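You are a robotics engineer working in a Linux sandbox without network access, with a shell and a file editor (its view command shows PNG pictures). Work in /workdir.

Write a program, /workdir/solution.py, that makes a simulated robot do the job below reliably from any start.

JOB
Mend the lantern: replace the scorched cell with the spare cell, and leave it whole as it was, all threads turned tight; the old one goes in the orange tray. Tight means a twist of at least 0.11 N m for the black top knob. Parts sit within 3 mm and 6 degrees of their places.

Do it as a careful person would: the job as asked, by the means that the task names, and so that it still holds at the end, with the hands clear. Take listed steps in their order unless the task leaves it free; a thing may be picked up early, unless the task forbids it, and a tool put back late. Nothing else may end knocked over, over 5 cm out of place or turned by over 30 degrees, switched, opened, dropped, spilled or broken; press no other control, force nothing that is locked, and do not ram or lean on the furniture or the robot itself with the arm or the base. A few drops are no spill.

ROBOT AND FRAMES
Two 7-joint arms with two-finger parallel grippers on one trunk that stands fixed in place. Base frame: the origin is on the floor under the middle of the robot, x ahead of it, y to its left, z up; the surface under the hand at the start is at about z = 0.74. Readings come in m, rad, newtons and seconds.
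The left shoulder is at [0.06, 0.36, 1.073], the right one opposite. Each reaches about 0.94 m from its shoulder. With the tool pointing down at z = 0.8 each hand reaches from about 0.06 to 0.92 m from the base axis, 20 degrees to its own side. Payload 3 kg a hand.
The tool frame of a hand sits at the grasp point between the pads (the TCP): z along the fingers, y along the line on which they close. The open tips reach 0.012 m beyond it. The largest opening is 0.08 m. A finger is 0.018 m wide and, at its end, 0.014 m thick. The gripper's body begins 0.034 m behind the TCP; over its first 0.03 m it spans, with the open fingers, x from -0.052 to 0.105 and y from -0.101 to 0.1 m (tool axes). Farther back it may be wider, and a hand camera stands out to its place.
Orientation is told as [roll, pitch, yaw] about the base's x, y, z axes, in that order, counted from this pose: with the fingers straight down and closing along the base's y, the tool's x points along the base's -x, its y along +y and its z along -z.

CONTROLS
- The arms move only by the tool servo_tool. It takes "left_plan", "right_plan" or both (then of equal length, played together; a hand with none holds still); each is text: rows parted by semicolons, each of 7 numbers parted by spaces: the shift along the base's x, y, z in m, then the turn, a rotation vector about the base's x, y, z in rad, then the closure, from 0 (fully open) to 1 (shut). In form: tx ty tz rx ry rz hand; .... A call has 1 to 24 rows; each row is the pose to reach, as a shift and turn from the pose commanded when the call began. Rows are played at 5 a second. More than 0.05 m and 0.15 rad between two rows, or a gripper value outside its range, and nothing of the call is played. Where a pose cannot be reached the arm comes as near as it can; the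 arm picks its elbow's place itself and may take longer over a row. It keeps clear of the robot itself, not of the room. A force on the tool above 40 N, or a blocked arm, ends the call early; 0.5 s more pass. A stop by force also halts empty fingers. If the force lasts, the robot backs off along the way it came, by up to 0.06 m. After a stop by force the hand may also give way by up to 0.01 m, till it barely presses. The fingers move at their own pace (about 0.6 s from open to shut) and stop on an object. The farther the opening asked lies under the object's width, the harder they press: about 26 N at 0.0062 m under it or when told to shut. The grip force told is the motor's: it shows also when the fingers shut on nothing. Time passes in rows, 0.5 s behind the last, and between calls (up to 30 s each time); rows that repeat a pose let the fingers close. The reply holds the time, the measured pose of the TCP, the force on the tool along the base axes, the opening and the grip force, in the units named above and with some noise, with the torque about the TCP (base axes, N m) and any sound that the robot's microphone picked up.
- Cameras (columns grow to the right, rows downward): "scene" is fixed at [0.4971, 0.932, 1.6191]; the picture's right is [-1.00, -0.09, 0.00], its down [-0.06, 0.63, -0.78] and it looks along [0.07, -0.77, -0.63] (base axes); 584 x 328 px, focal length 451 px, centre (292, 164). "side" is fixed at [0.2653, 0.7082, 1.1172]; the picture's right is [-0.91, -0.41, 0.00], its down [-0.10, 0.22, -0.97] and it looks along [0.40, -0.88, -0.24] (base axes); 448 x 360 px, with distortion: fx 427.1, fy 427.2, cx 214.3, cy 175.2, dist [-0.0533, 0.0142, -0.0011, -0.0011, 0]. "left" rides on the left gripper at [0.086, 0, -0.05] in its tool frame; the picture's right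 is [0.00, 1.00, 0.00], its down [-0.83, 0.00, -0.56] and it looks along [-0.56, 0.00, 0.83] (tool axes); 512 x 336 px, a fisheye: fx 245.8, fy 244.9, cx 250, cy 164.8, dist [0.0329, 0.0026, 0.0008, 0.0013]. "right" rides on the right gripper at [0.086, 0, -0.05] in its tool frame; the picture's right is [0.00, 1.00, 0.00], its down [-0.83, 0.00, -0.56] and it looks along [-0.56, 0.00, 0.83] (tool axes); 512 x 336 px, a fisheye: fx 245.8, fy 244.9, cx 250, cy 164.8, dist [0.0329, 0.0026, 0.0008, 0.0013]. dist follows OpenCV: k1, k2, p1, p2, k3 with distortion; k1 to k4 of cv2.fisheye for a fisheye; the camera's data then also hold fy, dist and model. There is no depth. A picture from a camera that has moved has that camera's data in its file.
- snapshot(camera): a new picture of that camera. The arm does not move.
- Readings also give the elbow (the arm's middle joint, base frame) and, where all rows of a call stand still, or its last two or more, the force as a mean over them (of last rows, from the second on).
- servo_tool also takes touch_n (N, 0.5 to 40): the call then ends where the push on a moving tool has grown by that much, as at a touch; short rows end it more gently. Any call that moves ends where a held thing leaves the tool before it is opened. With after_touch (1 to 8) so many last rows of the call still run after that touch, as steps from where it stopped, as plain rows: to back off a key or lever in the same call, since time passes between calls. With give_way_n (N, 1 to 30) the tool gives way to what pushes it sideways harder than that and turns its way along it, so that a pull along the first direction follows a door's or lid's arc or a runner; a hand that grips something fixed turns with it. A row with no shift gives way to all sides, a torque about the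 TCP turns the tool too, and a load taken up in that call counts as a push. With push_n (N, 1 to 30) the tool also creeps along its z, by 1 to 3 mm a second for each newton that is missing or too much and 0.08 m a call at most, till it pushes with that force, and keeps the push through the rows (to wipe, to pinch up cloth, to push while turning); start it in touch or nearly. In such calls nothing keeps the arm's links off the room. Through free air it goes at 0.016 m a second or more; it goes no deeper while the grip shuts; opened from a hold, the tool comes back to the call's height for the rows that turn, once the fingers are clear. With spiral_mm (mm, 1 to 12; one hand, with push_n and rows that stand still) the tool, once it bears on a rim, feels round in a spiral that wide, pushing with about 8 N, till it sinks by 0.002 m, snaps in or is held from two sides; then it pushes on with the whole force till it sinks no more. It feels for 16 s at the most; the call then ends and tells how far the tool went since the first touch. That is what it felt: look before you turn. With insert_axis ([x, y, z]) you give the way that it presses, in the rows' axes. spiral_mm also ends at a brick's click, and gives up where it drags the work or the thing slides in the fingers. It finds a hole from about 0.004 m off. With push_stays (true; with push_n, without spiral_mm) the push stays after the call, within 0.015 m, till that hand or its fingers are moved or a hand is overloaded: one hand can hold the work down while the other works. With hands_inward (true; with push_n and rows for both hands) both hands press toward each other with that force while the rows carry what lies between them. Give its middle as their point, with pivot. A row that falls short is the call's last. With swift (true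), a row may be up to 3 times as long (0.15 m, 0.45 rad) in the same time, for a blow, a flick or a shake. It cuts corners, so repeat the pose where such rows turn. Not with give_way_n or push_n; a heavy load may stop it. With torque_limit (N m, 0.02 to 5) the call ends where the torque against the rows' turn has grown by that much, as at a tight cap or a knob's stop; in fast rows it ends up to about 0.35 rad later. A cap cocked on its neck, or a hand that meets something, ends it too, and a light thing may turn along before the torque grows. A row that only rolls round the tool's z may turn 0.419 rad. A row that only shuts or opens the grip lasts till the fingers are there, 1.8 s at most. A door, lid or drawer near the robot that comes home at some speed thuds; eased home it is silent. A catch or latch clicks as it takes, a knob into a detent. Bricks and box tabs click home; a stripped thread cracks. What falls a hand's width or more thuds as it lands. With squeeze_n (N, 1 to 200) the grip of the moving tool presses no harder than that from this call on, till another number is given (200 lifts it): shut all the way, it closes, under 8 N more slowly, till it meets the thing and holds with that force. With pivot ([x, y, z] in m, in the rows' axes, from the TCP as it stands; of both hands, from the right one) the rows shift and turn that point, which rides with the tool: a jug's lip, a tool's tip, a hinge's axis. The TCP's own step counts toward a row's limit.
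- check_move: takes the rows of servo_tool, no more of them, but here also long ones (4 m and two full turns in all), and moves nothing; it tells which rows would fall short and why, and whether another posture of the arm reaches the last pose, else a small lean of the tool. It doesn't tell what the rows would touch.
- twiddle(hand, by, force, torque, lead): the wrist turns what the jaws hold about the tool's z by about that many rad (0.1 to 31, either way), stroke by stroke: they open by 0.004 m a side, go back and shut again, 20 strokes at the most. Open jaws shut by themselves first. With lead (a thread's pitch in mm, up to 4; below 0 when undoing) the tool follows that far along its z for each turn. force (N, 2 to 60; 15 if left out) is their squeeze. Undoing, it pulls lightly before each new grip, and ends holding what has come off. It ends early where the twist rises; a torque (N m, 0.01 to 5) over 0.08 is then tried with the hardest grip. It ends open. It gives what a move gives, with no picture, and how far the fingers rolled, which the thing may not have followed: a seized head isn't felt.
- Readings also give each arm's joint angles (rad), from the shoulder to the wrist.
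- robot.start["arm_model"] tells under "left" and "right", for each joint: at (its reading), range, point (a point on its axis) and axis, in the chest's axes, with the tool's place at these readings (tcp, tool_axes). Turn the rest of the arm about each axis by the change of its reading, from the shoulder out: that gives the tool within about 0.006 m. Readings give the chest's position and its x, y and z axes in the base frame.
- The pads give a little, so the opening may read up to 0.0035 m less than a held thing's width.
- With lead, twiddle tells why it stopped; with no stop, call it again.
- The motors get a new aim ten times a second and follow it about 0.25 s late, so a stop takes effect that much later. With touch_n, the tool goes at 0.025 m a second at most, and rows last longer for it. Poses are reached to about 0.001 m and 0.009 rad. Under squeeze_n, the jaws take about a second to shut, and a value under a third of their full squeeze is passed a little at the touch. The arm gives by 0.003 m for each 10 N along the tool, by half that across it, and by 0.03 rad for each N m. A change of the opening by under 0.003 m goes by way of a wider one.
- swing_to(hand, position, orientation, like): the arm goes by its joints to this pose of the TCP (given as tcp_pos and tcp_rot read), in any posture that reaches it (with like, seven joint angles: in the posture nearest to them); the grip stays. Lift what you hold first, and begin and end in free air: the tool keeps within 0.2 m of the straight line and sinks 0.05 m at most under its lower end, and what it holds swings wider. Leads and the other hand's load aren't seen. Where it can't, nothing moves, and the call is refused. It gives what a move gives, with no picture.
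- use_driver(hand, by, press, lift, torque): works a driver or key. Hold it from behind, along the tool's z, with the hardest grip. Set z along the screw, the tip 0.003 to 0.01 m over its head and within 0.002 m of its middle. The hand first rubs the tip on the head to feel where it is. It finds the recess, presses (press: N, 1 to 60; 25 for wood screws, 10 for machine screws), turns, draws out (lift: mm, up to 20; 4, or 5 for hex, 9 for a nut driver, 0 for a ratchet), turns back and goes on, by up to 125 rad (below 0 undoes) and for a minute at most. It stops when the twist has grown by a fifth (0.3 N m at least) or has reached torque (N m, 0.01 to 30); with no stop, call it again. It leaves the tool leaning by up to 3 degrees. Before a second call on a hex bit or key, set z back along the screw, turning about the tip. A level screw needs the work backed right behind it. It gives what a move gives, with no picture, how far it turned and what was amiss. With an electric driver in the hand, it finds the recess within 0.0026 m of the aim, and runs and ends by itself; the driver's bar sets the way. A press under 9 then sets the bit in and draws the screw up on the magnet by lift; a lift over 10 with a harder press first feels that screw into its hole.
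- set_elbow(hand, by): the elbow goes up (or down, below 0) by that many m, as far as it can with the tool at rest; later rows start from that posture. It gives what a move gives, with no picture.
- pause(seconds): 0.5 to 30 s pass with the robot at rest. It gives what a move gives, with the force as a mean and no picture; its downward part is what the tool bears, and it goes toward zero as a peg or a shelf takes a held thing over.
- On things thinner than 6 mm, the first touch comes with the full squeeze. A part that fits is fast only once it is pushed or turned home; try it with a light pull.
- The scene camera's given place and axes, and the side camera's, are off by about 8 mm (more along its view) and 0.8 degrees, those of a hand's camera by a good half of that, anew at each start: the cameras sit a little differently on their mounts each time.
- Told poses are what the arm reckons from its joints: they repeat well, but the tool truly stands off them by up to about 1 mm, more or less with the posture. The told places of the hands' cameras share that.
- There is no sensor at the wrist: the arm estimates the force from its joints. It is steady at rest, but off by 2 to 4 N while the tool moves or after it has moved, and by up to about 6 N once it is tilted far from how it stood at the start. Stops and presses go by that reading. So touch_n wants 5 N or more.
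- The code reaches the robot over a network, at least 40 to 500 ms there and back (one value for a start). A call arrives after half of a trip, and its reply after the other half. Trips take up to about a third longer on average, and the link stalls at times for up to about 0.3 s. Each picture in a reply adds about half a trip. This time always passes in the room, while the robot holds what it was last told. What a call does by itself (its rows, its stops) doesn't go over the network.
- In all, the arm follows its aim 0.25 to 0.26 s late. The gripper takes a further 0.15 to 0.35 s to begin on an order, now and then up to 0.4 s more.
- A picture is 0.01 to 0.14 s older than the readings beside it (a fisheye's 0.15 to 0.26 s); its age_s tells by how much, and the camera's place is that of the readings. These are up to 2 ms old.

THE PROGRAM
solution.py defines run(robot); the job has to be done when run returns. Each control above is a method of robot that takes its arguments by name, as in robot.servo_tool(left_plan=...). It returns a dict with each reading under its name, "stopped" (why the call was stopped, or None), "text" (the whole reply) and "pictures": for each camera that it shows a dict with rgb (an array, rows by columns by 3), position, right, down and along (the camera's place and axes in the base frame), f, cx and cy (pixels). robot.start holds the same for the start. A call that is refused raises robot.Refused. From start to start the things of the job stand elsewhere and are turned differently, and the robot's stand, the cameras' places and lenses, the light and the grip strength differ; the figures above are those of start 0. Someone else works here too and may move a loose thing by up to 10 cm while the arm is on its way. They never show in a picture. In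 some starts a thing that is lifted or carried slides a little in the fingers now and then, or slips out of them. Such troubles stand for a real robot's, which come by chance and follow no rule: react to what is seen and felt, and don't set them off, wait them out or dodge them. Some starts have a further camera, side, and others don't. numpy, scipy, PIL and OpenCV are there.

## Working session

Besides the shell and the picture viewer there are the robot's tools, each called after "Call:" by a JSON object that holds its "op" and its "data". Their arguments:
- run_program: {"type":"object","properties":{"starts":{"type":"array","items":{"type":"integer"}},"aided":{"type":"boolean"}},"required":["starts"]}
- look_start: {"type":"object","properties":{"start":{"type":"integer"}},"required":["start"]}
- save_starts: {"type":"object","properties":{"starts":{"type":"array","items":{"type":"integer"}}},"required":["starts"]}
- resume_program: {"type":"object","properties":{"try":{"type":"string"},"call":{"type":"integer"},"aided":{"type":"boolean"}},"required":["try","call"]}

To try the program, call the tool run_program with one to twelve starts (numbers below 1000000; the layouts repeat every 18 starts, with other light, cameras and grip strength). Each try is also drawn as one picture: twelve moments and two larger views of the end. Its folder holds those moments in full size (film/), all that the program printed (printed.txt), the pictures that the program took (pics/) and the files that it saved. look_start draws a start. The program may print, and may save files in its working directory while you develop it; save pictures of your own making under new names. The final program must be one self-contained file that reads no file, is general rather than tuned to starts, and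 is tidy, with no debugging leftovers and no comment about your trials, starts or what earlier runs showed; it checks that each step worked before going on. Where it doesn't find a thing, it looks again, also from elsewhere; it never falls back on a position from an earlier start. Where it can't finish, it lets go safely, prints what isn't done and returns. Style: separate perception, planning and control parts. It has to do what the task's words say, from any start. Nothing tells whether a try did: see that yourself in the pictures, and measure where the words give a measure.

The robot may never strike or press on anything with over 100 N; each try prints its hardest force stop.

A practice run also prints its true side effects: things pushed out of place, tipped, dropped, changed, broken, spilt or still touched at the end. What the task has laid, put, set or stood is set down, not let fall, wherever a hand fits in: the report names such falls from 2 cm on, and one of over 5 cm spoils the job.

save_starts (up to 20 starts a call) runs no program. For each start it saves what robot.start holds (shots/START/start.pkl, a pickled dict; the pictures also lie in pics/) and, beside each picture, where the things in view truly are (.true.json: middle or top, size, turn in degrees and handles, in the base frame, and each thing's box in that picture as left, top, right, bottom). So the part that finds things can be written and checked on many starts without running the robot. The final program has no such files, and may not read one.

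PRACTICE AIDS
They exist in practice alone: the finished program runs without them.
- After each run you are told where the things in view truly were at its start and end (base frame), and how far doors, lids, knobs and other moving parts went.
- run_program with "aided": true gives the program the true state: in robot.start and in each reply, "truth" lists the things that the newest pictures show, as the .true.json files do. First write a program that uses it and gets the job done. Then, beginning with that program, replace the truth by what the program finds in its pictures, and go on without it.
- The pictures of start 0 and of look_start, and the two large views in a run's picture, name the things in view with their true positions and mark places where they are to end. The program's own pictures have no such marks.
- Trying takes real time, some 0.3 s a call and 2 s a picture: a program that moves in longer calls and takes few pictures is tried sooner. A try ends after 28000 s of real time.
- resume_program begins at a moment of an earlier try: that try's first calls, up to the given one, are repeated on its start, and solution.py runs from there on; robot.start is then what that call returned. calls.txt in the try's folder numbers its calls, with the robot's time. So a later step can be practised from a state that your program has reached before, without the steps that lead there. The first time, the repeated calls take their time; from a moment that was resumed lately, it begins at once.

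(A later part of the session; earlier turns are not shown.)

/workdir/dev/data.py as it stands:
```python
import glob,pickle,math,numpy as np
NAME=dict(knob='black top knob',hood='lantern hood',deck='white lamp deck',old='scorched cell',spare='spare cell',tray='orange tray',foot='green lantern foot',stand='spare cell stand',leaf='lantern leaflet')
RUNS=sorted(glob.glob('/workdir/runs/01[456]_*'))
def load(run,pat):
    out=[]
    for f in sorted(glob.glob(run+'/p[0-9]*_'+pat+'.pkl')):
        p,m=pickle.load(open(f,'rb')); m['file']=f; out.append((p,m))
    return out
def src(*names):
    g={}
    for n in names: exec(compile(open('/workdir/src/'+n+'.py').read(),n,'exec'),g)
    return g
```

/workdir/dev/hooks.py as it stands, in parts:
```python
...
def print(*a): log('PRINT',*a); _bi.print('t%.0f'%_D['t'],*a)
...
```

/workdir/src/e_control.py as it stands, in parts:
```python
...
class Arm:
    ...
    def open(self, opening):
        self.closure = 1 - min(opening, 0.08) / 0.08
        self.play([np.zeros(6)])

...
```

```bash
cd /workdir && ls runs | tail -20 && cat dev/hooks.py dev/drop.py dev/drop2.py dev/brief.py dev/edit.py dev/t9.py
```

```text
024_start22
024_start23
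024_start24
024_start4
024_start5
024_start6
024_start9
025_start16
026_start0
026_start1
026_start10
026_start12
026_start14
026_start15
026_start16
026_start17
026_start3
026_start5
026_start7
026_start8
# ---------------- development hooks ----------------
import pickle as _pk, time as _tm, traceback as _tb, builtins as _bi
_LOG=open('log.txt','w'); _D=dict(t=0,n=0,calls=0,depth=0,truth={},seen={},m=None)
_NAME=dict(knob='black top knob',hood='lantern hood',deck='white lamp deck',old='scorched cell',spare='spare cell',tray='orange tray',foot='green lantern foot')
def log(*a): _LOG.write('t%.0f c%d %s%s\n'%(_D['t'],_D['calls'],' '*_D['depth'],' '.join(map(str,a)))); _LOG.flush()
def print(*a): log('PRINT',*a); _bi.print('t%.0f'%_D['t'],*a)
def _fmt(a):
    if isinstance(a,Stance): return 'S(%.4f %.4f %.4f y%.0f l%.0f)'%(*a.position,math.degrees(a.yaw),math.degrees(a.lean))
    if isinstance(a,Thing): return a.name
    if isinstance(a,(float,np.floating)): return '%.4f'%a
    if isinstance(a,list): return '[%d: %s]'%(len(a),_fmt(a[0]) if a else '')
    if isinstance(a,partial): return a.func.__name__
    if isinstance(a,View): return 'view'
    return str(a)[:60]
class _Robot:
    def __init__(s,r): s.r=r; s.start=r.start; s.Refused=r.Refused; s.learn(r.start)
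    def learn(s,o):
        _D['t']=o.get('t',_D['t'])
        if 'truth' in o and o.get('pictures'):
            t=o['truth']; t=t['things'] if isinstance(t,dict) else t
            _D['seen']={a['name']:a for a in t}; _D['truth'].update(_D['seen'])
    def __getattr__(s,n):
        def call(**k):
            _D['calls']+=1
            if _D['calls']>2500: raise RuntimeError('too many calls')
            o=getattr(s.r,n)(**k); s.learn(o)
            if n=='snapshot': _D['pic']=o['pictures'][k['camera']]
            if n=='servo_tool':
                side='right' if 'right_plan' in k else 'left'; _D['F']=o[side+'_wrist_force']
                snd=[l for l in o['text'].split('\n') if any(w in l for w in('sound','heard','thud','click','crack','out of reach'))]
                q=o[side+'_joint angles']; e=o[side+'_elbow']
                if abs(e[1])>.53 or abs(q[4])>1.9: log('  ELBOW',e,q,o[side+'_tcp_pos'],o[side+'_tcp_rot'])
                if o['stopped'] or snd: log('  !',(o['stopped'] or '')[:70],[x[:120] for x in snd],o[side+'_tcp_pos'],o[side+'_wrist_force'])
            if n=='check_move' and 'fall short' in o['text']: log('  check_move',o['text'][:160].replace('\n',' '))
            return o
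        return call
def _errors():
    S=_D['m'].scene; out=[]
    for k,name in _NAME.items():
        a=_D['seen'].get(name); t=getattr(S,k)
        if a is None or not t.known or t.parent is S.foot: continue
        c=np.array(a['centre'],float)
        if k=='foot':
            y=math.radians(a['yaw']); e=(t.position-c-.026*heading(y))[:2]; out.append('foot%s y%.0f/%.0f'%((e*1e3).round(1),math.degrees(wrap(t.yaw-y)),a['yaw']))
        elif k=='tray': out.append('tray%s'%((t.position-c)[:2]*1e3).round(0))
        else: out.append('%s%s%s%s'%(k,'*' if t.parent is not None and t.parent.name=='hand' else '',((t.middle-c)*1e3).round(1),' tilt%.0f/%s'%(math.degrees(math.acos(min(1,t.axis[2]))),a.get('tilt')) if a.get('tilt',0)>2 or t.axis[2]<.999 else ''))
    return ' '.join(out).replace('[ ','[').replace('  ',' ')
def _rel():
    k,f=_D['seen'].get(_NAME['knob']),_D['seen'].get(_NAME['foot'])
    return k and f and '%.0f'%((k['yaw']-f['yaw'])%360)
def _wrap(cls,name,enter=True,after=None):
    f=getattr(cls,name)
    def g(self,*a,**k):
        if enter: log(name,*map(_fmt,a))
        _D['depth']+=enter; t0=_tm.process_time()
        try: r=f(self,*a,**k)
        finally: _D['depth']-=enter
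        if after: log(name,*map(_fmt,a),'->',_fmt(r),after(self),'cpu%.1f'%(_tm.process_time()-t0))
        return r
    setattr(cls,name,g)
for _n in('survey','take_off','identify','dispose','put_in','screw_on','straighten','inspect','search','park','pick','insert','unscrew','tighten','clear_way','retire','calibrate'): _wrap(Mender,_n)
_wrap(Mender,'check',False,lambda m:_errors())
_wrap(Mender,'watch_lantern',False,lambda m:'undone%.2f Tz%.2f F%s '%(m.undone,m.arm.twist,_D.get('F'))+'rel%s '%_rel()+_errors())
_wrap(Mender,'search',False,lambda m:_errors())
_wrap(Mender,'survey',False,lambda m:'mount%s '%(m.arm.mount*1e3).round(1)+_errors())
_wrap(Mender,'comes_off',False,lambda m:'')
_wrap(Mender,'approach',False,lambda m:_fmt(m.arm.stance))
_wrap(Arm,'lower',False,lambda a:_fmt(a.stance))
_wrap(Arm,'grip',False,lambda a:'w%.4f'%a.width)
_look=Arm.look
def _look2(self):
    v=_look(self); _D['n']+=1; S=_D['m'].scene
    state={k:(None if not getattr(S,k).known else getattr(S,k).pose,getattr(S,k).parent and getattr(S,k).parent.name) for k in _NAME}
    _pk.dump((_D['pic'],dict(side=self.side,pos=self.hand.position,axes=self.hand.pose[:3,:3],width=self.width,mount=self.mount,state=state,seat=S.old.seat,all=dict(_D['truth']),seen=list(_D['seen']))),open('p%03d_v.pkl'%_D['n'],'wb'))
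    log('  look p%03d'%_D['n'],self.side,_fmt(self.stance))
    return v
Arm.look=_look2
_fh=fit_held
def fit_held(view,things,part):
    b=part.local[:3,3].copy(); ok=_fh(view,things,part); log('  fit_held',ok,((part.local[:3,3]-b)*1e3).round(1),'lean%.1f'%math.degrees(upright_lean(part))); return ok
_init=Mender.__init__
def _init2(self,robot): _D['m']=self; _init(self,robot)
Mender.__init__=_init2
_run=run
def run(robot):
    try: _run(_Robot(robot))
    except Exception: log(_tb.format_exc()); _bi.print(_tb.format_exc()[-700:])
    if _D['m'].scene.map: _pk.dump(vars(_D['m'].scene.map),open('map.pkl','wb'))
# ---------------- forced drops (development only) ----------------
_R={}
_init3=Mender.__init__
def _init4(self,robot):
    _init3(self,robot)
    rng=np.random.default_rng(int(abs(robot.start['left_tcp_pos'][0]*1e4+robot.start['right_tcp_pos'][1]*1e7)))
    carries=[('knob',1),('knob',2),('hood',1),('hood',2),('lamp deck',1),('lamp deck',2),('scorched cell',1),('spare cell',1),('spare cell',1)]
    _R['todo']={carries[i]:(rng.uniform(.15,.95),rng.choice([0,0,.6,-.6])) for i in rng.choice(len(carries),3,replace=False)}
    _R['count']={}; log('DROPPLAN',_R['todo'])
Mender.__init__=_init4
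_follow=Arm.follow
def _follow2(self,path,stride=0.015):
    if self.load and np.linalg.norm((path[-1].position-self.stance.position)[:2])>.07:
        name=self.load.name; n=_R['count'][name]=_R['count'].get(name,0)+1
        if (name,n) in _R['todo']:
            share,tilt=_R['todo'].pop((name,n))
            steps=self.steps_along(path,stride); k=max(1,int(share*len(steps)))
            _follow(self,steps[:k],stride)
            foot=_D['m'].scene.foot
            if np.linalg.norm((self.stance.position-foot.position)[:2])<.09: tilt=0
            if tilt: _follow(self,[self.stance.shifted(.02*UP)._replace(lean=np.clip(self.stance.lean+tilt,-.7,.7))],stride)
            log('DROP',name,n,_fmt(self.stance),'tilt',tilt)
            rest=self.rows_through((steps[k:]+steps[-1:]*4)[:4]) if not tilt else [np.zeros(6)]*4
            self.closure=max(0,1-(self.width+.012)/.08)
            self.read(self.send(self.robot.servo_tool,[np.zeros(6)]+rest))
            self.closure=1
            self.read(self.send(self.robot.servo_tool,[np.zeros(6)]))
            self.play([np.zeros(6)])
    return _follow(self,path,stride)
Arm.follow=_follow2
# ---------------- forced drops near the lantern (development only) ----------------
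_R={}
_init3=Mender.__init__
def _init4(self,robot):
    _init3(self,robot)
    _R['rng']=np.random.default_rng(int(abs(robot.start['left_tcp_pos'][0]*1e4+robot.start['right_tcp_pos'][1]*1e7))+_SEED)
    _R['left']=dict(_DROPS)
Mender.__init__=_init4
_SEED=0
_DROPS={'hood':1,'scorched cell':3,'spare cell':1}
def _let_go(arm,rest):
    log('DROP',arm.load.name,_fmt(arm.stance))
    arm.closure=max(0,1-(arm.width+.008)/.08)
    arm.read(arm.send(arm.robot.servo_tool,rest))
    arm.closure=1
    arm.read(arm.send(arm.robot.servo_tool,[np.zeros(6)]))
    _R['dropped']=arm.load
    arm.play([np.zeros(6)])
_pick=Mender.pick
def _pick2(self,part):
    rng=_R['rng']; arm=self.arm; foot=self.scene.foot
    r=_pick(self,part)
    if _R['left'].get(part.name,0) and abs(upright_lean(part)-part.lean)<.3:
        _R['left'][part.name]-=1
        lean=upright_lean(part)
        if part.lean:
            yaw=self.planner.slot_yaw(part.seat); out=rng.choice([rng.uniform(.003,.012),rng.uniform(.012,.04)])
            base=carry(foot.pose,part.seat)+(part.entry+.006)*UP-out*heading(yaw)
        else:
            yaw=arm.stance.yaw; base=carry(foot.pose,part.seat)+(part.entry+.012)*UP+rng.uniform(.004,.09)*heading(rng.uniform(1.2,5.1))
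        st=Stance(base,yaw,lean); st=unwound(arm.side,st.shifted(-st.pose[:3,:3]@part.local[:3,3]))
        if slack(arm.side,st)<0: return r
        far=st.shifted(-.03*heading(yaw)) if part.lean else st
        self.travel(far,CARRY); arm.follow([far,st])
        _let_go(arm,[np.zeros(6)]*2+[[*(-.012*k*heading(yaw)+.004*k*UP),0,0,0] for k in(1,2,3)] if part.lean else [np.zeros(6)]*3)
    return r
Mender.pick=_pick2
_search=Mender.search
def _search2(self,thing):
    if _R.pop('dropped',None) is thing:
        near=self.arm.stance.position; first=_D['n']+1; back=self.arm.stance
        for v in self.views_from(self.planner.lookouts(self.arm.side,near)): self.scene.refresh(v)
        a=_D['truth'][_NAME[[k for k in _NAME if getattr(self.scene,k) is thing][0]]]
        log('DATA',thing.name,first,_D['n'],a['centre'],a.get('tilt'),'r %.3f'%np.linalg.norm(np.array(a['centre'][:2])-self.scene.foot.position[:2]))
        self.travel(back)
    return _search(self,thing)
Mender.search=_search2
_steps=Mender.steps
Mender.steps=lambda self:_steps(self)[:7]
import sys,re
for d in sys.argv[1:]:
    print('==',d); L=open(d+'/log.txt').read().split('\n'); w=[]; mode=''
    for l in L:
        m=re.search(r'watch_lantern -> (\S+) undone(\S+) Tz(\S+) F\[.*?, .*?, (.*?)\]',l)
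        if m:
            y=re.search(r'y(\S+)/(\S+) cpu',l)
            w.append('%.2f%s'%(float(m[1]),'(u%s T%s %s)'%(m[2],m[3],re.search(r'rel(\S+)',l)[1]) if mode=='t' else '')); last=y and y[2]
            continue
        if re.search(r'look p|grip |fit_held True|lower |approach|check .*-> True|  ! stopped in row \d+ \(\w+ hand\): the force on the tool changed| pick | insert | park ',l): continue
        if w: print('     ',' '.join(w),'yaw',last); w=[]
        if 'tighten' in l: mode='t'
        if 'straighten' in l: mode=''
        print(l[:210])
def sub(path,old,new,count=1):
    path='/workdir/src/'+dict(a='a_geometry',b='b_models',c='c_perception',d='d_planning',e='e_control')[path]+'.py'
    s=open(path).read(); assert s.count(old)==count,(path,old,s.count(old))
    open(path,'w').write(s.replace(old,new))
from scene import *
import time
def f(a): return 'S(%.3f %.3f %.3f y%.0f l%.0f)'%(*a.position,math.degrees(a.yaw),math.degrees(a.lean))
def hold(S,part,st):
    h=Thing('hand',[]); h.put(st.pose); part.put(part.pose,h); return h
done=set()
for r in RUNS:
    n=int(r.split('start')[1])%18
    if n in done or r not in M6: continue
    done.add(n); t0=time.time()
    mp,S=get_map(r); S.map=mp; P=Planner(S); side=P.lantern_side(); ts=P.tray_side()
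    out=['L%d'%n,side,ts,'foot',S.foot.position[:2].round(2)]
    for part in(S.knob,S.hood,S.deck):
        g=P.grasps(side,part); h=hold(S,part,g[0]); k=P.parkings(side,part,side); h.put(k[0].pose); part.put(come_to_rest(part))
        out+=[part.name[:4],len(g),len(k),part.position[:2].round(2)]
    S.cells=S.cells_in(SLOTS[:2],good_cell_solids); S.old.seat=S.spare.seat=SLOTS[2]; S.seat(S.old)
    tk=P.taker(S.old,ts); out+=['old by',tk]
    g=P.grasps(tk,S.old); h=hold(S,S.old,g[0]); out+=[f(g[0])]
    if tk!=ts:
        k=P.parkings(tk,S.old,ts); h.put(k[0].pose); S.old.put(come_to_rest(S.old)); out+=['via',S.old.position[:2].round(2)]
        g=P.grasps(ts,S.old); h=hold(S,S.old,g[0])
    l=P.layings(ts,S.old); out+=['lay',len(l),f(l[0]) if l else None]
    if l: h.put(l[0].pose); S.old.put(come_to_rest(S.old),S.tray); out+=[S.in_tray(S.old)]
    for part in(S.spare,S.deck,S.hood,S.knob):
        g=P.grasps(side,part)
        if g[0].lean!=part.lean:
            h=hold(S,part,g[0]); k=P.parkings(side,part,side); h.put(k[0].pose); part.put(come_to_rest(part)); out+=['REPARK',f(g[0]),part.position[:2].round(2)]; g=P.grasps(side,part); out+=[f(g[0])]
        h=hold(S,part,g[0]); e=P.entrances(side,part); 
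        rt=P.route(Hull(side,part.width_at(part.grip_point),part),g[0],e[0],CARRY)
        out+=[part.name[:4],len(g),len(e),'z%.2f'%max(s.position[2] for s in rt)]; S.seat(part)
    print(*out,'%.1fs'%(time.time()-t0),flush=True)
```

```bash
cd /workdir && ls runs/026_start14 | head -20; python dev/brief.py runs/026_start14 2>/dev/null | head -150
```

```text
calls.txt
film
film.png
log.txt
map.pkl
p001_v.pkl
p002_v.pkl
p003_v.pkl
p004_v.pkl
p005_v.pkl
p006_v.pkl
p007_v.pkl
p008_v.pkl
p009_v.pkl
p010_v.pkl
p011_v.pkl
p012_v.pkl
p013_v.pkl
p014_v.pkl
p015_v.pkl
== runs/026_start14
t0 c0 survey
t10 c7  calibrate
t38 c28 survey -> None mount[ -0.2  -3.7  -7.7  -0.4 -16.2  -3.4] spare[-1.5 1.3 0.5] tray[4. 1.] foot[0. 1.1] y-0/-27 cpu3.7
t38 c28 take_off knob
t57 c40   unscrew
      0.00 0.00 0.00 0.00 -0.00 0.00 0.02 -0.00 0.00 0.02 -0.00 0.04 -0.00 -0.01 -0.00 0.00 -0.00 0.01 -0.00 -0.00 0.01 0.00 -0.00 0.05 -0.00 0.01 yaw -18
t215 c161    comes_off -> True  cpu0.3
t235 c173 take_off hood
t262 c192  DROP hood S(0.6594 -0.1554 0.9789 y18 l-0)
t266 c195 PRINT Trouble: the hood has slipped out of the fingers.
t268 c196 take_off hood
t304 c216  DATA hood 45 50 [0.647, -0.172, 0.868] 46 r 0.038
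t307 c217  search hood
t319 c226  search hood -> None knob[1.1 1.6 -0.2] hood[0.8 0.5 -0.8] tilt46/46 spare[0.2 2.2 0.5] tray[3. 0.] foot[0. 0.6] y-0/-18 cpu7.2
t319 c226 take_off lamp deck
t319 c226  clear_way lamp deck
t352 c245      !  ['heard: thud'] [0.6399, -0.3816, 0.8783] [1.1, -0.4, -1.3]
t366 c254   search lamp deck
t380 c263   search lamp deck -> None knob[1.3 1.8 -0.1] hood[-0.6 0.8 -0.3] deck[0.5 0.4 0.1] spare[0.2 2.2 0.5] tray[4. 5.] foot[-0.1 0.7] y-0/-18 cpu6.0
t380 c263   check lamp deck -> False knob[1.3 1.8 -0.1] hood[-0.6 0.8 -0.3] deck[0.5 0.4 0.1] spare[0.2 2.2 0.5] tray[4. 5.] foot[-0.1 0.7] y-0/-18 cpu6.4
t380 c263 PRINT Trouble: the right arm has no way there.
t380 c263 take_off lamp deck
t380 c263 identify
t387 c266 dispose
t420 c286 PRINT Trouble: the right arm has fallen short.
t425 c288 PRINT Trouble: the right arm has fallen short.
t437 c296 dispose
t470 c315 PRINT Trouble: the right arm has fallen short.
t474 c317 PRINT Trouble: the right arm has fallen short.
t486 c325 dispose
t522 c347  DROP scorched cell S(0.6751 -0.1940 0.8389 y72 l35)
t526 c350 PRINT Trouble: the scorched cell has slipped out of the fingers.
t528 c351 dispose
t566 c372  DATA scorched cell 77 82 [0.676, -0.191, 0.814] 0 r 0.027
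t570 c373  search scorched cell
t584 c382  search scorched cell -> None knob[1.5 1.1 -0.2] hood[-0.7 1.9 -0.1] deck[0.1 0.7 0.2] old[0.2 0.9 0.7] spare[0.5 1.6 0.5] tray[4. 1.] foot[0.3 0.5] y-0/-18 cpu6.3
t631 c407 put_in spare cell
t670 c423     ELBOW [0.276, -0.58, 1.182] [-1.047, 1.124, 1.196, 2.072, -0.878, 0.517, -0.703] [0.6675, -0.2223, 0.8783] [-0.005, -0.609, 1.252]
t672 c424     ELBOW [0.3038, -0.557, 1.1621] [-0.916, 1.168, 1.1, 1.998, -0.906, 0.454, -0.686] [0.6771, -0.1933, 0.8384] [-0.002, -0.609, 1.258]
t672 c424   DROP spare cell S(0.6771 -0.1933 0.8384 y72 l35)
t674 c425     ELBOW [0.2809, -0.579, 1.172] [-1.025, 1.147, 1.138, 2.063, -0.883, 0.482, -0.738] [0.6657, -0.2277, 0.8507] [-0.001, -0.609, 1.26]
t675 c426     ELBOW [0.2809, -0.5799, 1.1721] [-1.026, 1.147, 1.14, 2.061, -0.881, 0.482, -0.74] [0.666, -0.2281, 0.8508] [-0.002, -0.609, 1.258]
t676 c427     ELBOW [0.2809, -0.5799, 1.1721] [-1.026, 1.147, 1.14, 2.061, -0.881, 0.482, -0.74] [0.666, -0.2281, 0.8508] [-0.002, -0.609, 1.258]
t676 c427 PRINT Trouble: the spare cell has slipped out of the fingers.
t678 c428   ELBOW [0.2809, -0.5799, 1.1721] [-1.026, 1.147, 1.14, 2.061, -0.881, 0.482, -0.74] [0.666, -0.2281, 0.8508] [-0.002, -0.609, 1.258]
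t678 c428 put_in spare cell
t716 c449  DATA spare cell 94 99 [0.678, -0.191, 0.814] 0 r 0.027
t720 c450  search spare cell
t734 c459  search spare cell -> None knob[1.7 1.2 -0.2] hood[-0.3 1.1 -0.1] deck[0.2 0.8 0.2] old[-1.4 0.9 -3.9] tilt90/90 spare[0. 0. 0.5] tray[0. 0.] foot[0.3 0.5] y-0/-18 cpu3.6
t782 c489 retire
t789 c491 PRINT The lantern is mended.
```

```bash
cd /workdir && awk '/^t387 c266 dispose/,/^t522/' runs/026_start14/log.txt | cut -c1-260; sed -n 280,292p runs/026_start14/calls.txt | cut -c1-700
```

```text
t387 c266 dispose
t387 c266  pick scorched cell
t391 c268   approach [1: S(0.6784 -0.1846 0.8050 y72 l35)] 0.9050 -> S(0.6784 -0.1846 0.8050 y72 l35) S(0.6788 -0.1843 0.9188 y71 l17) cpu0.0
t391 c269     look p064 right S(0.6788 -0.1843 0.9188 y71 l17)
t391 c269   check scorched cell -> True knob[0.2 1.1 -0.1] hood[-0.6 0.8 -0.3] deck[-0.5 -0.  0.2] spare[0.2 2.2 0.5] tray[4. 5.] foot[-0.4 0.5] y-0/-18 cpu0.4
t400 c272   lower 0.8551 -> False S(0.6780 -0.1848 0.8548 y72 l35) cpu0.0
t400 c273     look p065 right S(0.6780 -0.1848 0.8548 y72 l35)
t400 c273   check scorched cell -> True knob[0.1 0.8 -0.1] hood[-0.6 0.8 -0.3] deck[-0.2 -0.1 0.1] spare[0.2 2.2 0.5] tray[4. 5.] foot[-0.1 0.2] y-0/-18 cpu0.5
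t406 c275   lower 0.8052 -> False S(0.6787 -0.1851 0.8052 y72 l35) cpu0.0
t411 c280   grip scorched cell -> None w0.0176 cpu0.0
t414 c283     look p066 right S(0.6664 -0.2228 0.8766 y72 l35)
t414 c283     fit_held True [-0.1  0.6 -0.1] lean35.0
t414 c283   check None -> True knob[0.5 0.2 -0.1] hood[-0.6 0.8 -0.3] deck[-0.8 -0.7 0.1] old*[-0.1 0.1 0.2] spare[0.2 2.2 0.5] tray[4. 5.] foot[-0.2 0.2] y-0/-18 cpu0.3
t420 c286 PRINT Trouble: the right arm has fallen short.
t420 c286 park scorched cell right
t425 c288 PRINT Trouble: the right arm has fallen short.
t425 c288 park scorched cell right
t427 c290  approach [270: S(0.6779 0.0380 0.7916 y33 l35)] 0.7800 -> S(0.6779 0.0380 0.7916 y33 l35) S(0.6778 0.0369 0.8331 y33 l17) cpu0.0
t427 c291    look p067 right S(0.6778 0.0369 0.8331 y33 l17)
t427 c291    fit_held True [-0.2 -0.1 -0.4] lean34.9
t427 c291  check None -> True knob[0.5 0.2 -0.1] hood[-1.6 1.8 -0.3] deck[-0.8 -0.7 0.1] old*[-0.2 0.5 0.2] tilt18/18 spare[0.2 2.2 0.5] tray[3. 0.] foot[-0.2 0.2] y-0/-18 cpu0.2
t434 c293    ! stopped in row 16 (right hand): the force on the tool changed by as mu [] [0.6783, 0.0385, 0.7923] [0.2, -0.1, 2.7]
t434 c293  lower 0.7831 -> True S(0.6783 0.0385 0.7923 y33 l35) cpu0.0
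t437 c296    look p068 right S(0.6786 0.0384 0.8424 y33 l34)
t437 c296  check scorched cell -> True knob[0.5 0.2 -0.1] hood[-1.6 1.8 -0.3] deck[-0.8 -0.7 0.1] old[0.4 0.9 0.7] spare[0.2 2.2 0.5] tray[3. 1.] foot[-0.2 0.2] y-0/-18 cpu0.2
t437 c296 dispose
t437 c296  pick scorched cell
t440 c298   approach [36: S(0.6769 0.0392 0.7916 y33 l35)] 0.9050 -> S(0.6769 0.0392 0.7916 y33 l35) S(0.6767 0.0392 0.9187 y33 l17) cpu0.0
t440 c299     look p069 right S(0.6767 0.0392 0.9187 y33 l17)
t440 c299   check scorched cell -> True knob[0.5 0.2 -0.1] hood[-1.6 1.8 -0.3] deck[-1.1 1.2 0.2] old[0.8 1. 0.3] spare[0.2 2.2 0.5] tray[2. 0.] foot[-0.2 0.2] y-0/-18 cpu0.2
t451 c303   lower 0.8411 -> False S(0.6766 0.0401 0.8409 y33 l35) cpu0.0
t451 c304     look p070 right S(0.6766 0.0401 0.8409 y33 l35)
t451 c304   check scorched cell -> True knob[0.5 0.2 -0.1] hood[-1.6 1.8 -0.3] deck[-1.1 1.2 0.2] old[0.7 0.8 0.7] spare[0.2 2.2 0.5] tray[4. 1.] foot[-0.2 0.2] y-0/-18 cpu0.2
t460 c309   lower 0.7916 -> False S(0.6774 0.0392 0.7915 y33 l35) cpu0.0
t462 c311   grip scorched cell -> None w0.0176 cpu0.0
t463 c313     look p071 right S(0.6768 0.0393 0.8315 y33 l35)
t463 c313     fit_held True [ 0.2  0.8 -0.2] lean35.2
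t463 c313   check None -> True knob[0.5 0.2 -0.1] hood[-1.6 1.8 -0.3] deck[-1.1 1.2 0.2] old*[-0.5 0.4 0.8] spare[0.2 2.2 0.5] tray[4. 1.] foot[-0.2 0.2] y-0/-18 cpu0.2
t470 c315 PRINT Trouble: the right arm has fallen short.
t470 c315 park scorched cell right
t474 c317 PRINT Trouble: the right arm has fallen short.
t474 c317 park scorched cell right
t477 c319  approach [269: S(0.6783 0.0380 0.7909 y33 l35)] 0.7800 -> S(0.6783 0.0380 0.7909 y33 l35) S(0.6782 0.0378 0.8323 y33 l17) cpu0.0
t477 c320    look p072 right S(0.6782 0.0378 0.8323 y33 l17)
t477 c320    fit_held True [0.1 0.5 0.3] lean35.1
t477 c320  check None -> True knob[0.5 0.2 -0.1] hood[-1.6 1.8 -0.3] deck[-1.1 1.2 0.2] old*[-0.4 1.1 0.4] tilt18/18 spare[0.2 2.2 0.5] tray[2. 1.] foot[-0.2 0.2] y-0/-18 cpu0.2
t484 c322    ! stopped in row 16 (right hand): the force on the tool changed by as mu [] [0.6783, 0.0375, 0.792] [1.0, 0.0, 2.1]
t484 c322  lower 0.7832 -> True S(0.6783 0.0375 0.7920 y32 l35) cpu0.0
t486 c325    look p073 right S(0.6784 0.0380 0.8422 y32 l35)
t486 c325  check scorched cell -> True knob[0.5 0.2 -0.1] hood[-1.6 1.8 -0.3] deck[-1.1 1.2 0.2] old[0.3 1.2 0.8] spare[0.2 2.2 0.5] tray[3. 1.] foot[-0.2 0.2] y-0/-18 cpu0.2
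t486 c325 dispose
t486 c325  pick scorched cell
t489 c327   approach [36: S(0.6768 0.0376 0.7916 y33 l35)] 0.9050 -> S(0.6768 0.0376 0.7916 y33 l35) S(0.6765 0.0375 0.9190 y33 l17) cpu0.0
t489 c328     look p074 right S(0.6765 0.0375 0.9190 y33 l17)
t489 c328   check scorched cell -> True knob[0.5 0.2 -0.1] hood[-1.6 1.8 -0.3] deck[-1.4 1.1 0.2] old[0.4 1.4 0.2] spare[0.2 2.2 0.5] tray[2. 0.] foot[-0.2 0.2] y-0/-18 cpu0.2
t500 c332   lower 0.8411 -> False S(0.6772 0.0377 0.8410 y33 l35) cpu0.0
t500 c333     look p075 right S(0.6772 0.0377 0.8410 y33 l35)
t500 c333   check scorched cell -> True knob[0.5 0.2 -0.1] hood[-1.6 1.8 -0.3] deck[-1.4 1.1 0.2] old[0.4 1.3 0.6] spare[0.2 2.2 0.5] tray[3. 1.] foot[-0.2 0.2] y-0/-18 cpu0.2
t509 c338   lower 0.7915 -> False S(0.6766 0.0380 0.7911 y33 l35) cpu0.0
t514 c343   grip scorched cell -> None w0.0176 cpu0.0
t516 c345     look p076 right S(0.6760 0.0384 0.8313 y33 l35)
t516 c345     fit_held True [-0.2  0.2 -0.1] lean35.0
t516 c345   check None -> True knob[0.5 0.2 -0.1] hood[-1.6 1.8 -0.3] deck[-1.4 1.1 0.2] old*[0.4 1.1 0.4] spare[0.2 2.2 0.5] tray[4. 1.] foot[-0.2 0.2] y-0/-18 cpu0.2
t522 c347  DROP scorched cell S(0.6751 -0.1940 0.8389 y72 l35)
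280 410.7 s servo_tool
281 412.8 s servo_tool
282 414.3 s servo_tool
283 414.4 s snapshot
284 416.6 s set_elbow
285 417.8 s servo_tool
286 419.9 s servo_tool
287 421.0 s check_move
288 425.0 s servo_tool
289 426.0 s check_move
290 427.3 s servo_tool
291 427.5 s snapshot
292 430.3 s servo_tool
```

```bash
cd /workdir && cat > solution.py <<'E'
def run(robot):
    print(robot.start['text'])
    print(robot.start.get('arm_model'))
E
python - <<'E'
import pickle,glob
f=sorted(glob.glob('/workdir/shots/*/start.pkl'))[0]
s=pickle.load(open(f,'rb'))
for j in s['arm_model']['right']['joints'] if 'joints' in s['arm_model']['right'] else s['arm_model']['right'].items(): print(j)
E
```

```text
('at', [0.04992, -0.20804, -0.01466, 2.2787, -0.00349, 1.07093, 0.0377])
('range', [[-2.86234, 2.86234], [-1.72788, 1.72788], [-2.86234, 2.86234], [0.10472, 3.03687], [-2.86234, 2.86234], [-0.57596, 3.12414], [-3.64774, 2.07694]])
('point', [[0.06, -0.36, 0.0], [0.06, -0.36, 0.0], [-0.0052, -0.3633, 0.3092], [0.0755, -0.3604, 0.3262], [0.4518, -0.3467, 0.2146], [0.4518, -0.3467, 0.2146], [0.5397, -0.3434, 0.1076]])
('axis', [[0.0, 0.0, 1.0], [-0.05, 0.9988, 0.0], [-0.2063, -0.0103, 0.9784], [-0.0355, 0.9994, 0.003], [0.8771, 0.0327, -0.4793], [-0.0372, 0.9993, 0.0], [0.0, 0.0, -1.0]])
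('slides', [False, False, False, False, False, False, False])
('tcp', [0.5397, -0.3434, 0.0076])
('tool_axes', [[-1.0, 0.0005, 0.0], [0.0005, 1.0, 0.0], [0.0, 0.0, -1.0]])
```

Call:
{"op": "resume_program", "data": {"try": "026_start14", "call": 286, "aided": true}}

```text
start 14: the program ran to its end; ended at 420 s after 0 calls; force stops 0; side effects: ln dead is still touched; ln hood is still touched; picture: runs/027_start14/film.png
truly, at the start (base frame, m): green lantern foot middle [0.658, -0.155, 0.806], turned -27.0 degrees; spare cell middle [0.554, -0.297, 0.772], turned -169.0 degrees; lantern hood middle [0.681, -0.166, 0.809], turned -27.0 degrees; black top knob middle [0.681, -0.166, 0.874], turned -27.0 degrees; scrap top [0.83, 0.074, 0.744], turned -90.0 degrees; orange tray middle [0.83, 0.074, 0.754], turned -90.0 degrees; spare cell stand middle [0.73, -0.376, 0.752], turned -90.0 degrees
truly, at the end (base frame, m): green lantern foot middle [0.66, -0.158, 0.806], turned -18.0 degrees; purple cell middle [0.702, -0.163, 0.786], turned -18.0 degrees; purple cell middle [0.673, -0.154, 0.786], turned -19.0 degrees; spare cell middle [0.554, -0.297, 0.772], turned -169.0 degrees; white lamp deck middle [0.805, -0.158, 0.757], turned 11.0 degrees; lantern hood middle [0.644, -0.364, 0.802], turned -2.0 degrees; black top knob middle [0.52, -0.12, 0.75], turned 99.0 degrees; scorched cell middle [0.671, -0.214, 0.831], turned -17.0 degrees; scrap top [0.83, 0.074, 0.744], turned -90.0 degrees; spare cell stand middle [0.73, -0.376, 0.752], turned -90.0 degrees; lantern leaflet middle [0.927, -0.336, 0.873], turned -94.0 degrees; orange tray middle [0.83, 0.074, 0.754], turned -90.0 degrees; copper link middle [0.505,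 0.65, 0.745], turned -90.0 degrees; black terminal lug middle [0.58, 0.654, 0.76], turned -90.0 degrees
t: 419.9
left_tcp_pos: [0.4192, 0.4405, 1.0998]
left_tcp_rot: [0.0, 0.0, 0.0]
left_wrist_force: [-2.3, -1.2, -0.7]
left_ft_torque: [0.12, -0.16, -0.08]
left_width: 0.08
left_finger_force: 0.0
left_joint angles: [-0.033, -0.59, -0.164, 2.557, -0.099, 1.171, -0.131]
left_elbow: [-0.0489, 0.3699, 1.3811]
right_tcp_pos: [0.6705, -0.2143, 0.8511]
right_tcp_rot: [-0.026, -0.534, 1.255]
right_wrist_force: [0.7, 3.9, 25.1]
right_ft_torque: [-2.84, 0.9, -0.16]
right_width: 0.0176
right_finger_force: 31.5
right_joint angles: [-0.148, 0.529, 0.36, 2.056, 0.759, 0.417, -1.782]
right_elbow: [0.2879, -0.365, 1.307]
right joints allow a turn about the tool's z of: [4.189, -2.967]
chest position: [-0.0004, 0.0003, 1.073]
chest axes: [[1.0, 0.0001, 0.0005], [-0.0001, 1.0, -0.0004], [-0.0005, 0.0004, 1.0]]
{'left': {'at': [0.23597, 0.29671, 0.11798, 1.60099, -0.03665, 1.24617, 0.36076], 'range': [[-2.86234, 2.86234], [-1.72788, 1.72788], [-2.86234, 2.86234], [0.10472, 3.03687], [-2.86234, 2.86234], [-0.57596, 3.12414], [-3.64774, 2.07694]], 'point': [[0.06, 0.36, 0.0], [0.06, 0.36, 0.0], [0.1498, 0.3384, 0.3022], [0.2237, 0.3106, 0.2782], [0.5899, 0.1758, 0.2339], [0.5899, 0.1758, 0.2339], [0.6723, 0.1448, 0.1269]], 'axis': [[0.0, 0.0, -1.0], [0.2338, 0.9723, 0.0], [-0.2842, 0.0684, -0.9563], [0.3416, 0.9392, -0.0344], [-0.8869, 0.3343, 0.319], [0.3528, 0.9357, 0.0003], [-0.0002, -0.0003, 1.0]], 'slides': [False, False, False, False, False, False, False], 'tcp': [0.6723, 0.1448, 0.0269], 'tool_axes': [[-1.0, -0.0003, -0.0002], [-0.0003, 1.0, 0.0003], [0.0002, 0.0003, -1.0]]}, 'right': {'at': [0.09529, -0.49724, 0.07871, 2.62602, 0.04468, 1.01159, 0.14137], 'range': [[-2.86234, 2.86234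], [-1.72788, 1.72788], [-2.86234, 2.86234], [0.10472, 3.03687], [-2.86234, 2.86234], [-0.57596, 3.12414], [-3.64774, 2.07694]], 'point': [[0.06, -0.36, 0.0], [0.06, -0.36, 0.0], [-0.0901, -0.3743, 0.2777], [-0.0187, -0.361, 0.317], [0.3464, -0.3055, 0.1832], [0.3464, -0.3055, 0.1832], [0.4336, -0.2931, 0.0763]], 'axis': [[0.0, 0.0, 1.0], [-0.0951, 0.9955, 0.0], [-0.4749, -0.0454, 0.8789], [-0.1636, 0.9858, -0.0375], [0.8395, 0.1192, -0.5302], [-0.1403, 0.9901, 0.0004], [0.0004, 0.0005, -1.0]], 'slides': [False, False, False, False, False, False, False], 'tcp': [0.4336, -0.2931, -0.0237], 'tool_axes': [[-1.0, 0.0006, -0.0004], [0.0006, 1.0, 0.0005], [0.0004, 0.0005, -1.0]]}}
```

```bash
cd /workdir && awk '/DROP spare/,0' runs/026_start3/log.txt | grep -v "look p\|ELBOW\|check \|lower \|  ! stopped" | cut -c1-230 | head -70
```

```text
t857 c517   DROP spare cell S(0.6940 -0.1209 0.8387 y-64 l35)
t861 c520 PRINT Trouble: the spare cell has slipped out of the fingers.
t863 c521 put_in spare cell
t901 c541  DATA spare cell 123 128 [0.68, -0.092, 0.749] 90 r 0.077
t905 c542  search spare cell
t919 c551  search spare cell -> None knob[-0.4 -0.8 -0.1] hood[0.1 -0.7 -0.2] deck[0.2 -1.3 0.2] old[1.3 -0.8 -4.7] tilt90/90 spare[0.7 -1.4 0. ] tilt90/90 tray[3. -2.] foot[0.1 -2.1] y-0/-154 cpu3.2
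t919 c551  insert spare cell
t919 c551   pick spare cell
t925 c553    approach [1: S(0.6726 -0.0768 0.7530 y-64 l0)] 0.9050 -> S(0.6726 -0.0768 0.7530 y-64 l0) S(0.6720 -0.0766 0.9162 y-64 l-0) cpu0.0
t948 c564    grip spare cell -> None w0.0170 cpu0.0
t950 c566      fit_held True [ 0.  -0.3 -0.5] lean-89.9
t950 c566   park spare cell right
t955 c568    approach [255: S(0.7896 -0.3050 0.7523 y-54 l0)] 0.7800 -> S(0.7896 -0.3050 0.7523 y-54 l0) S(0.7895 -0.3046 0.7920 y-54 l0) cpu0.1
t955 c569      fit_held True [-0.1  0.1 -0.1] lean-89.8
t964 c574   pick spare cell
t973 c577    approach [8: S(0.7894 -0.3060 0.7562 y125 l-25)] 0.9050 -> S(0.7894 -0.3060 0.7562 y125 l-25) S(0.7895 -0.3058 0.9201 y125 l-25) cpu0.0
t999 c591    grip spare cell -> None w0.0173 cpu0.0
t1000 c593      fit_held True [-1.1  0.2  0. ] lean65.3
t1000 c593   park spare cell right
t1003 c595    approach [279: S(0.7695 -0.3052 0.7574 y126 l-25)] 0.7800 -> S(0.7695 -0.3052 0.7574 y126 l-25) S(0.7700 -0.3052 0.7977 y126 l-25) cpu0.0
t1003 c596      fit_held True [-0.  -0.2 -0.1] lean65.3
t1012 c601   pick spare cell
t1015 c603    approach [10: S(0.7693 -0.3055 0.7562 y126 l-25)] 0.9050 -> S(0.7693 -0.3055 0.7562 y126 l-25) S(0.7688 -0.3056 0.9194 y126 l-25) cpu0.0
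t1038 c614    grip spare cell -> None w0.0173 cpu0.0
t1039 c616      fit_held True [-1.2  0.1 -0.2] lean65.3
t1039 c616   park spare cell right
t1042 c618    approach [280: S(0.7700 -0.3059 0.7576 y126 l-25)] 0.7800 -> S(0.7700 -0.3059 0.7576 y126 l-25) S(0.7703 -0.3053 0.7980 y126 l-25) cpu0.0
t1042 c619      fit_held True [-0.4  0.1  0.2] lean65.4
t1051 c624   pick spare cell
t1054 c626    approach [10: S(0.7701 -0.3057 0.7562 y126 l-25)] 0.9050 -> S(0.7701 -0.3057 0.7562 y126 l-25) S(0.7706 -0.3063 0.9194 y126 l-25) cpu0.0
t1081 c642    grip spare cell -> None w0.0173 cpu0.0
t1083 c644      fit_held True [-1.4  0.7  0.9] lean65.4
t1083 c644   park spare cell right
t1085 c646    approach [278: S(0.7701 -0.3052 0.7574 y126 l-25)] 0.7800 -> S(0.7701 -0.3052 0.7574 y126 l-25) S(0.7706 -0.3056 0.7979 y126 l-25) cpu0.0
t1085 c647      fit_held True [-0.1 -0.2 -0. ] lean65.2
t1095 c652   pick spare cell
t1098 c654    approach [10: S(0.7698 -0.3060 0.7562 y126 l-25)] 0.9050 -> S(0.7698 -0.3060 0.7562 y126 l-25) S(0.7703 -0.3060 0.9187 y125 l-25) cpu0.0
t1120 c664    grip spare cell -> None w0.0173 cpu0.0
t1121 c666      fit_held True [-0.9  0.1  0.1] lean65.6
t1121 c666   park spare cell right
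t1124 c668    approach [280: S(0.7697 -0.3056 0.7572 y126 l-24)] 0.7800 -> S(0.7697 -0.3056 0.7572 y126 l-24) S(0.7696 -0.3050 0.7974 y126 l-25) cpu0.0
t1124 c669      fit_held True [ 0.2 -0.2 -0.1] lean65.8
t1134 c674 PRINT Trouble: the spare cell is hard to get hold of.
t1134 c674 put_in spare cell
t1134 c674  insert spare cell
t1134 c674   pick spare cell
t1136 c676    approach [10: S(0.7697 -0.3064 0.7562 y126 l-25)] 0.9050 -> S(0.7697 -0.3064 0.7562 y126 l-25) S(0.7696 -0.3066 0.9202 y126 l-25) cpu0.0
t1161 c689    grip spare cell -> None w0.0173 cpu0.0
t1163 c691      fit_held True [-1.6  0.1  0.1] lean65.3
t1163 c691   park spare cell right
t1165 c693    approach [279: S(0.7699 -0.3058 0.7575 y126 l-25)] 0.7800 -> S(0.7699 -0.3058 0.7575 y126 l-25) S(0.7704 -0.3058 0.7973 y126 l-25) cpu0.0
t1165 c694      fit_held True [-0.4  0.3  0.3] lean65.4
t1174 c699   pick spare cell
t1177 c701    approach [10: S(0.7690 -0.3056 0.7562 y126 l-25)] 0.9050 -> S(0.7690 -0.3056 0.7562 y126 l-25) S(0.7692 -0.3054 0.9190 y126 l-25) cpu0.0
t1200 c711    grip spare cell -> None w0.0173 cpu0.0
t1201 c713      fit_held True [-1.6  0.5  0.4] lean65.2
t1201 c713   park spare cell right
t1204 c715    approach [282: S(0.7702 -0.3057 0.7579 y126 l-25)] 0.7800 -> S(0.7702 -0.3057 0.7579 y126 l-25) S(0.7701 -0.3058 0.7978 y126 l-25) cpu0.0
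t1204 c716      fit_held True [-0.1 -0.2 -0.2] lean65.4
t1213 c721   pick spare cell
t1216 c723    approach [10: S(0.7704 -0.3060 0.7562 y126 l-25)] 0.9050 -> S(0.7704 -0.3060 0.7562 y126 l-25) S(0.7706 -0.3062 0.9195 y126 l-25) cpu0.0
t1244 c739    grip spare cell -> None w0.0173 cpu0.0
t1245 c741      fit_held True [-1.3 -0.1  0.3] lean65.4
t1245 c741   park spare cell right
t1248 c743    approach [279: S(0.7702 -0.3067 0.7575 y126 l-25)] 0.7800 -> S(0.7702 -0.3067 0.7575 y126 l-25) S(0.7706 -0.3066 0.7979 y126 l-25) cpu0.0
t1248 c744      fit_held True [0.4 0.1 0. ] lean65.5
t1257 c749   pick spare cell
t1260 c751    approach [10: S(0.7699 -0.3048 0.7562 y126 l-25)] 0.9050 -> S(0.7699 -0.3048 0.7562 y126 l-25) S(0.7700 -0.3049 0.9197 y126 l-25) cpu0.0
t1282 c761    grip spare cell -> None w0.0173 cpu0.0
t1284 c763      fit_held True [-1.1  0.1 -0.1] lean65.4
```

```bash
cd /workdir && cat dev/scene.py && cat dev/t15.py
```

```text
import sys; sys.path.insert(0,'/workdir/dev')
from data import *
import cv2,os
G=src(*[n for n in('a_geometry','b_models','c_perception','d_planning') if os.path.exists('/workdir/src/%s.py'%n)]); globals().update({k:v for k,v in G.items() if not k.startswith('__')})
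def mkview(p,m,mount=np.zeros(6)):
    h=Thing('hand',gripper_solids(m['width'])); h.put(frame(m['pos'],m['axes']))
    return View(p,h,mount)
H=dict(knob=.02,hood=.11,deck=.034,old=.065,spare=.065)
def truth_scene(m,identified=True):
    A=m['all']; S=Scene()
    f=A[NAME['foot']]; y=math.radians(f['yaw']); p=np.array(f['centre'])+.026*heading(y); p[2]=TABLE
    S.foot.put(frame(p,turned(y)))
    if identified:
        S.cells=S.cells_in(SLOTS[:2],good_cell_solids); S.old.seat=S.spare.seat=SLOTS[2]; S.seat(S.old)
    for k in H:
        a=A.get(NAME[k]); t=getattr(S,k)
        if a is None or (k=='old' and not identified): continue
        if a.get('tilt',0)>4: t.forget(); continue
        p=np.array(a['centre'])-H[k]/2*UP
        if t.seat is not None and np.linalg.norm(p-carry(S.foot.pose,t.seat))<.0025: S.seat(t)
        else:
            if abs(p[2]-TABLE)<.0015: p[2]=TABLE
            t.put(frame(p))
    a=A.get(NAME['tray'])
    if a: S.tray.put(frame([*a['centre'][:2],TABLE],turned(math.radians(a['yaw']))))
    return S
COL=np.array([[0,140,0],[255,255,255],[128,128,128],[40,40,40],[160,0,255],[255,0,0],[120,70,60],[255,128,0],[160,150,120],[0,200,255],[0,0,160]],np.uint8)
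def overlay(v,things,scale=2):
    g=np.stack(np.meshgrid((np.arange(512*scale)+.5)/scale-.5,(np.arange(336*scale)+.5)/scale-.5),-1).reshape(-1,2)
    L=v.cast(things,g)[1].reshape(336*scale,512*scale)
    im=cv2.resize((255*np.clip(v.rgb/255,0,1)**.7).astype(np.uint8),None,fx=scale,fy=scale,interpolation=cv2.INTER_CUBIC)
    e=(L!=np.roll(L,1,0))|(L!=np.roll(L,1,1)); im[e]=[255,255,0]
    return im
def save(name,ims,cols):
    h,w=ims[0].shape[:2]; M=np.zeros((-(-len(ims)//cols)*h,cols*w,3),np.uint8)
    for k,i in enumerate(ims): M[k//cols*h:k//cols*h+h,k%cols*w:k%cols*w+w]=i
    cv2.imwrite('/workdir/v/'+name,M[...,::-1])
M6=pickle.load(open('/workdir/dev/mounts6.pkl','rb'))
def get_map(r):
    S=truth_scene(load(r,'calib4')[0][1],False)
    return TableMap([mkview(p,m,M6[r]) for p,m in load(r,'survey*')+load(r,'calib*')],S.things),S
def replay(run,n):
    """view and scene as they were when picture n was taken"""
    p,m=pickle.load(open('/workdir/runs/%s/p%03d_v.pkl'%(run,n),'rb'))
    v=mkview(p,m,np.zeros(6) if m['mount'] is None else m['mount']); S=Scene()
    if m['seat'] is not None:
        S.old.seat=S.spare.seat=m['seat']; S.cells=S.cells_in([s for s in SLOTS if np.linalg.norm(s-m['seat'])>.001],good_cell_solids)
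    for k in('foot','tray','knob','hood','deck','old','spare'):
        pose,par=m['state'][k]; t=getattr(S,k)
        if pose is None:
            if not(par=='lantern' and not S.foot.known): t.forget()
        else: t.put(pose,{None:None,'lantern':S.foot,'tray':S.tray,'hand':v.hand}[par])
    return v,S,m
# Monte Carlo: can a dropped part be taken?
from scene import *
import time,copy,collections
def hold(S,part,st):
    h=Thing('hand',[]); h.put(st.pose); part.put(part.pose,h); return h
def park(P,S,part,side):
    g=P.grasps(side,part); h=hold(S,part,g[0]); k=P.parkings(side,part,side); h.put(k[0].pose); part.put(come_to_rest(part))
def drop(S,P,part,rng,rmin,rmax,lying=True):
    for _ in range(500):
        part.forget(); pts=P.obstacles()
        c=S.foot.position+rng.uniform(rmin,rmax)*heading(rng.uniform(math.pi/2-.4,3*math.pi/2+.4))
        ax=turned(rng.uniform(0,6.3),part.fallen_tilt*lying)
        part.put(resting(part,frame(c-ax[:,2]*part.height/2,ax)))
        own=carry(part.pose,part.skin)
        if part.distance(pts).min()>.001 and S.foot.distance(own).min()>.001: return
def scenarios(n=6):
  done=set(); rng=np.random.default_rng(1)
  for r in RUNS:
    L=int(r.split('start')[1])%18
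    if L in done or r not in M6: continue
    done.add(L); mp,S=get_map(r); S.map=mp; P=Planner(S); side=P.lantern_side()
    park(P,S,S.knob,side)
    for k in range(n): drop(S,P,S.hood,rng,.07,.16); yield L,'hood',S,P,S.hood
    S.seat(S.hood); park(P,S,S.hood,side); park(P,S,S.deck,side)
    S.cells=S.cells_in(SLOTS[:2],good_cell_solids); S.old.seat=S.spare.seat=SLOTS[2]
    for k in range(n): drop(S,P,S.old,rng,.045,.14); yield L,'cell',S,P,S.old
if __name__=='__main__':
  C=collections.Counter(); t0=time.time()
  for L,name,S,P,part in scenarios():
    t=P.taker(part,'right'); res=t or ('blocker' if P.blocker(part) else 'NONE')
    C[name,res]+=1
    if res=='NONE': print(L,name,'r %.3f'%np.linalg.norm((part.middle-S.foot.position)[:2]),part.middle.round(2),'gap %.3f'%S.foot.distance(carry(part.pose,part.skin)).min(),'free of foot',P.taker(part,'right',S.strewn+[S.foot]),flush=True)
  print(C,time.time()-t0)
```

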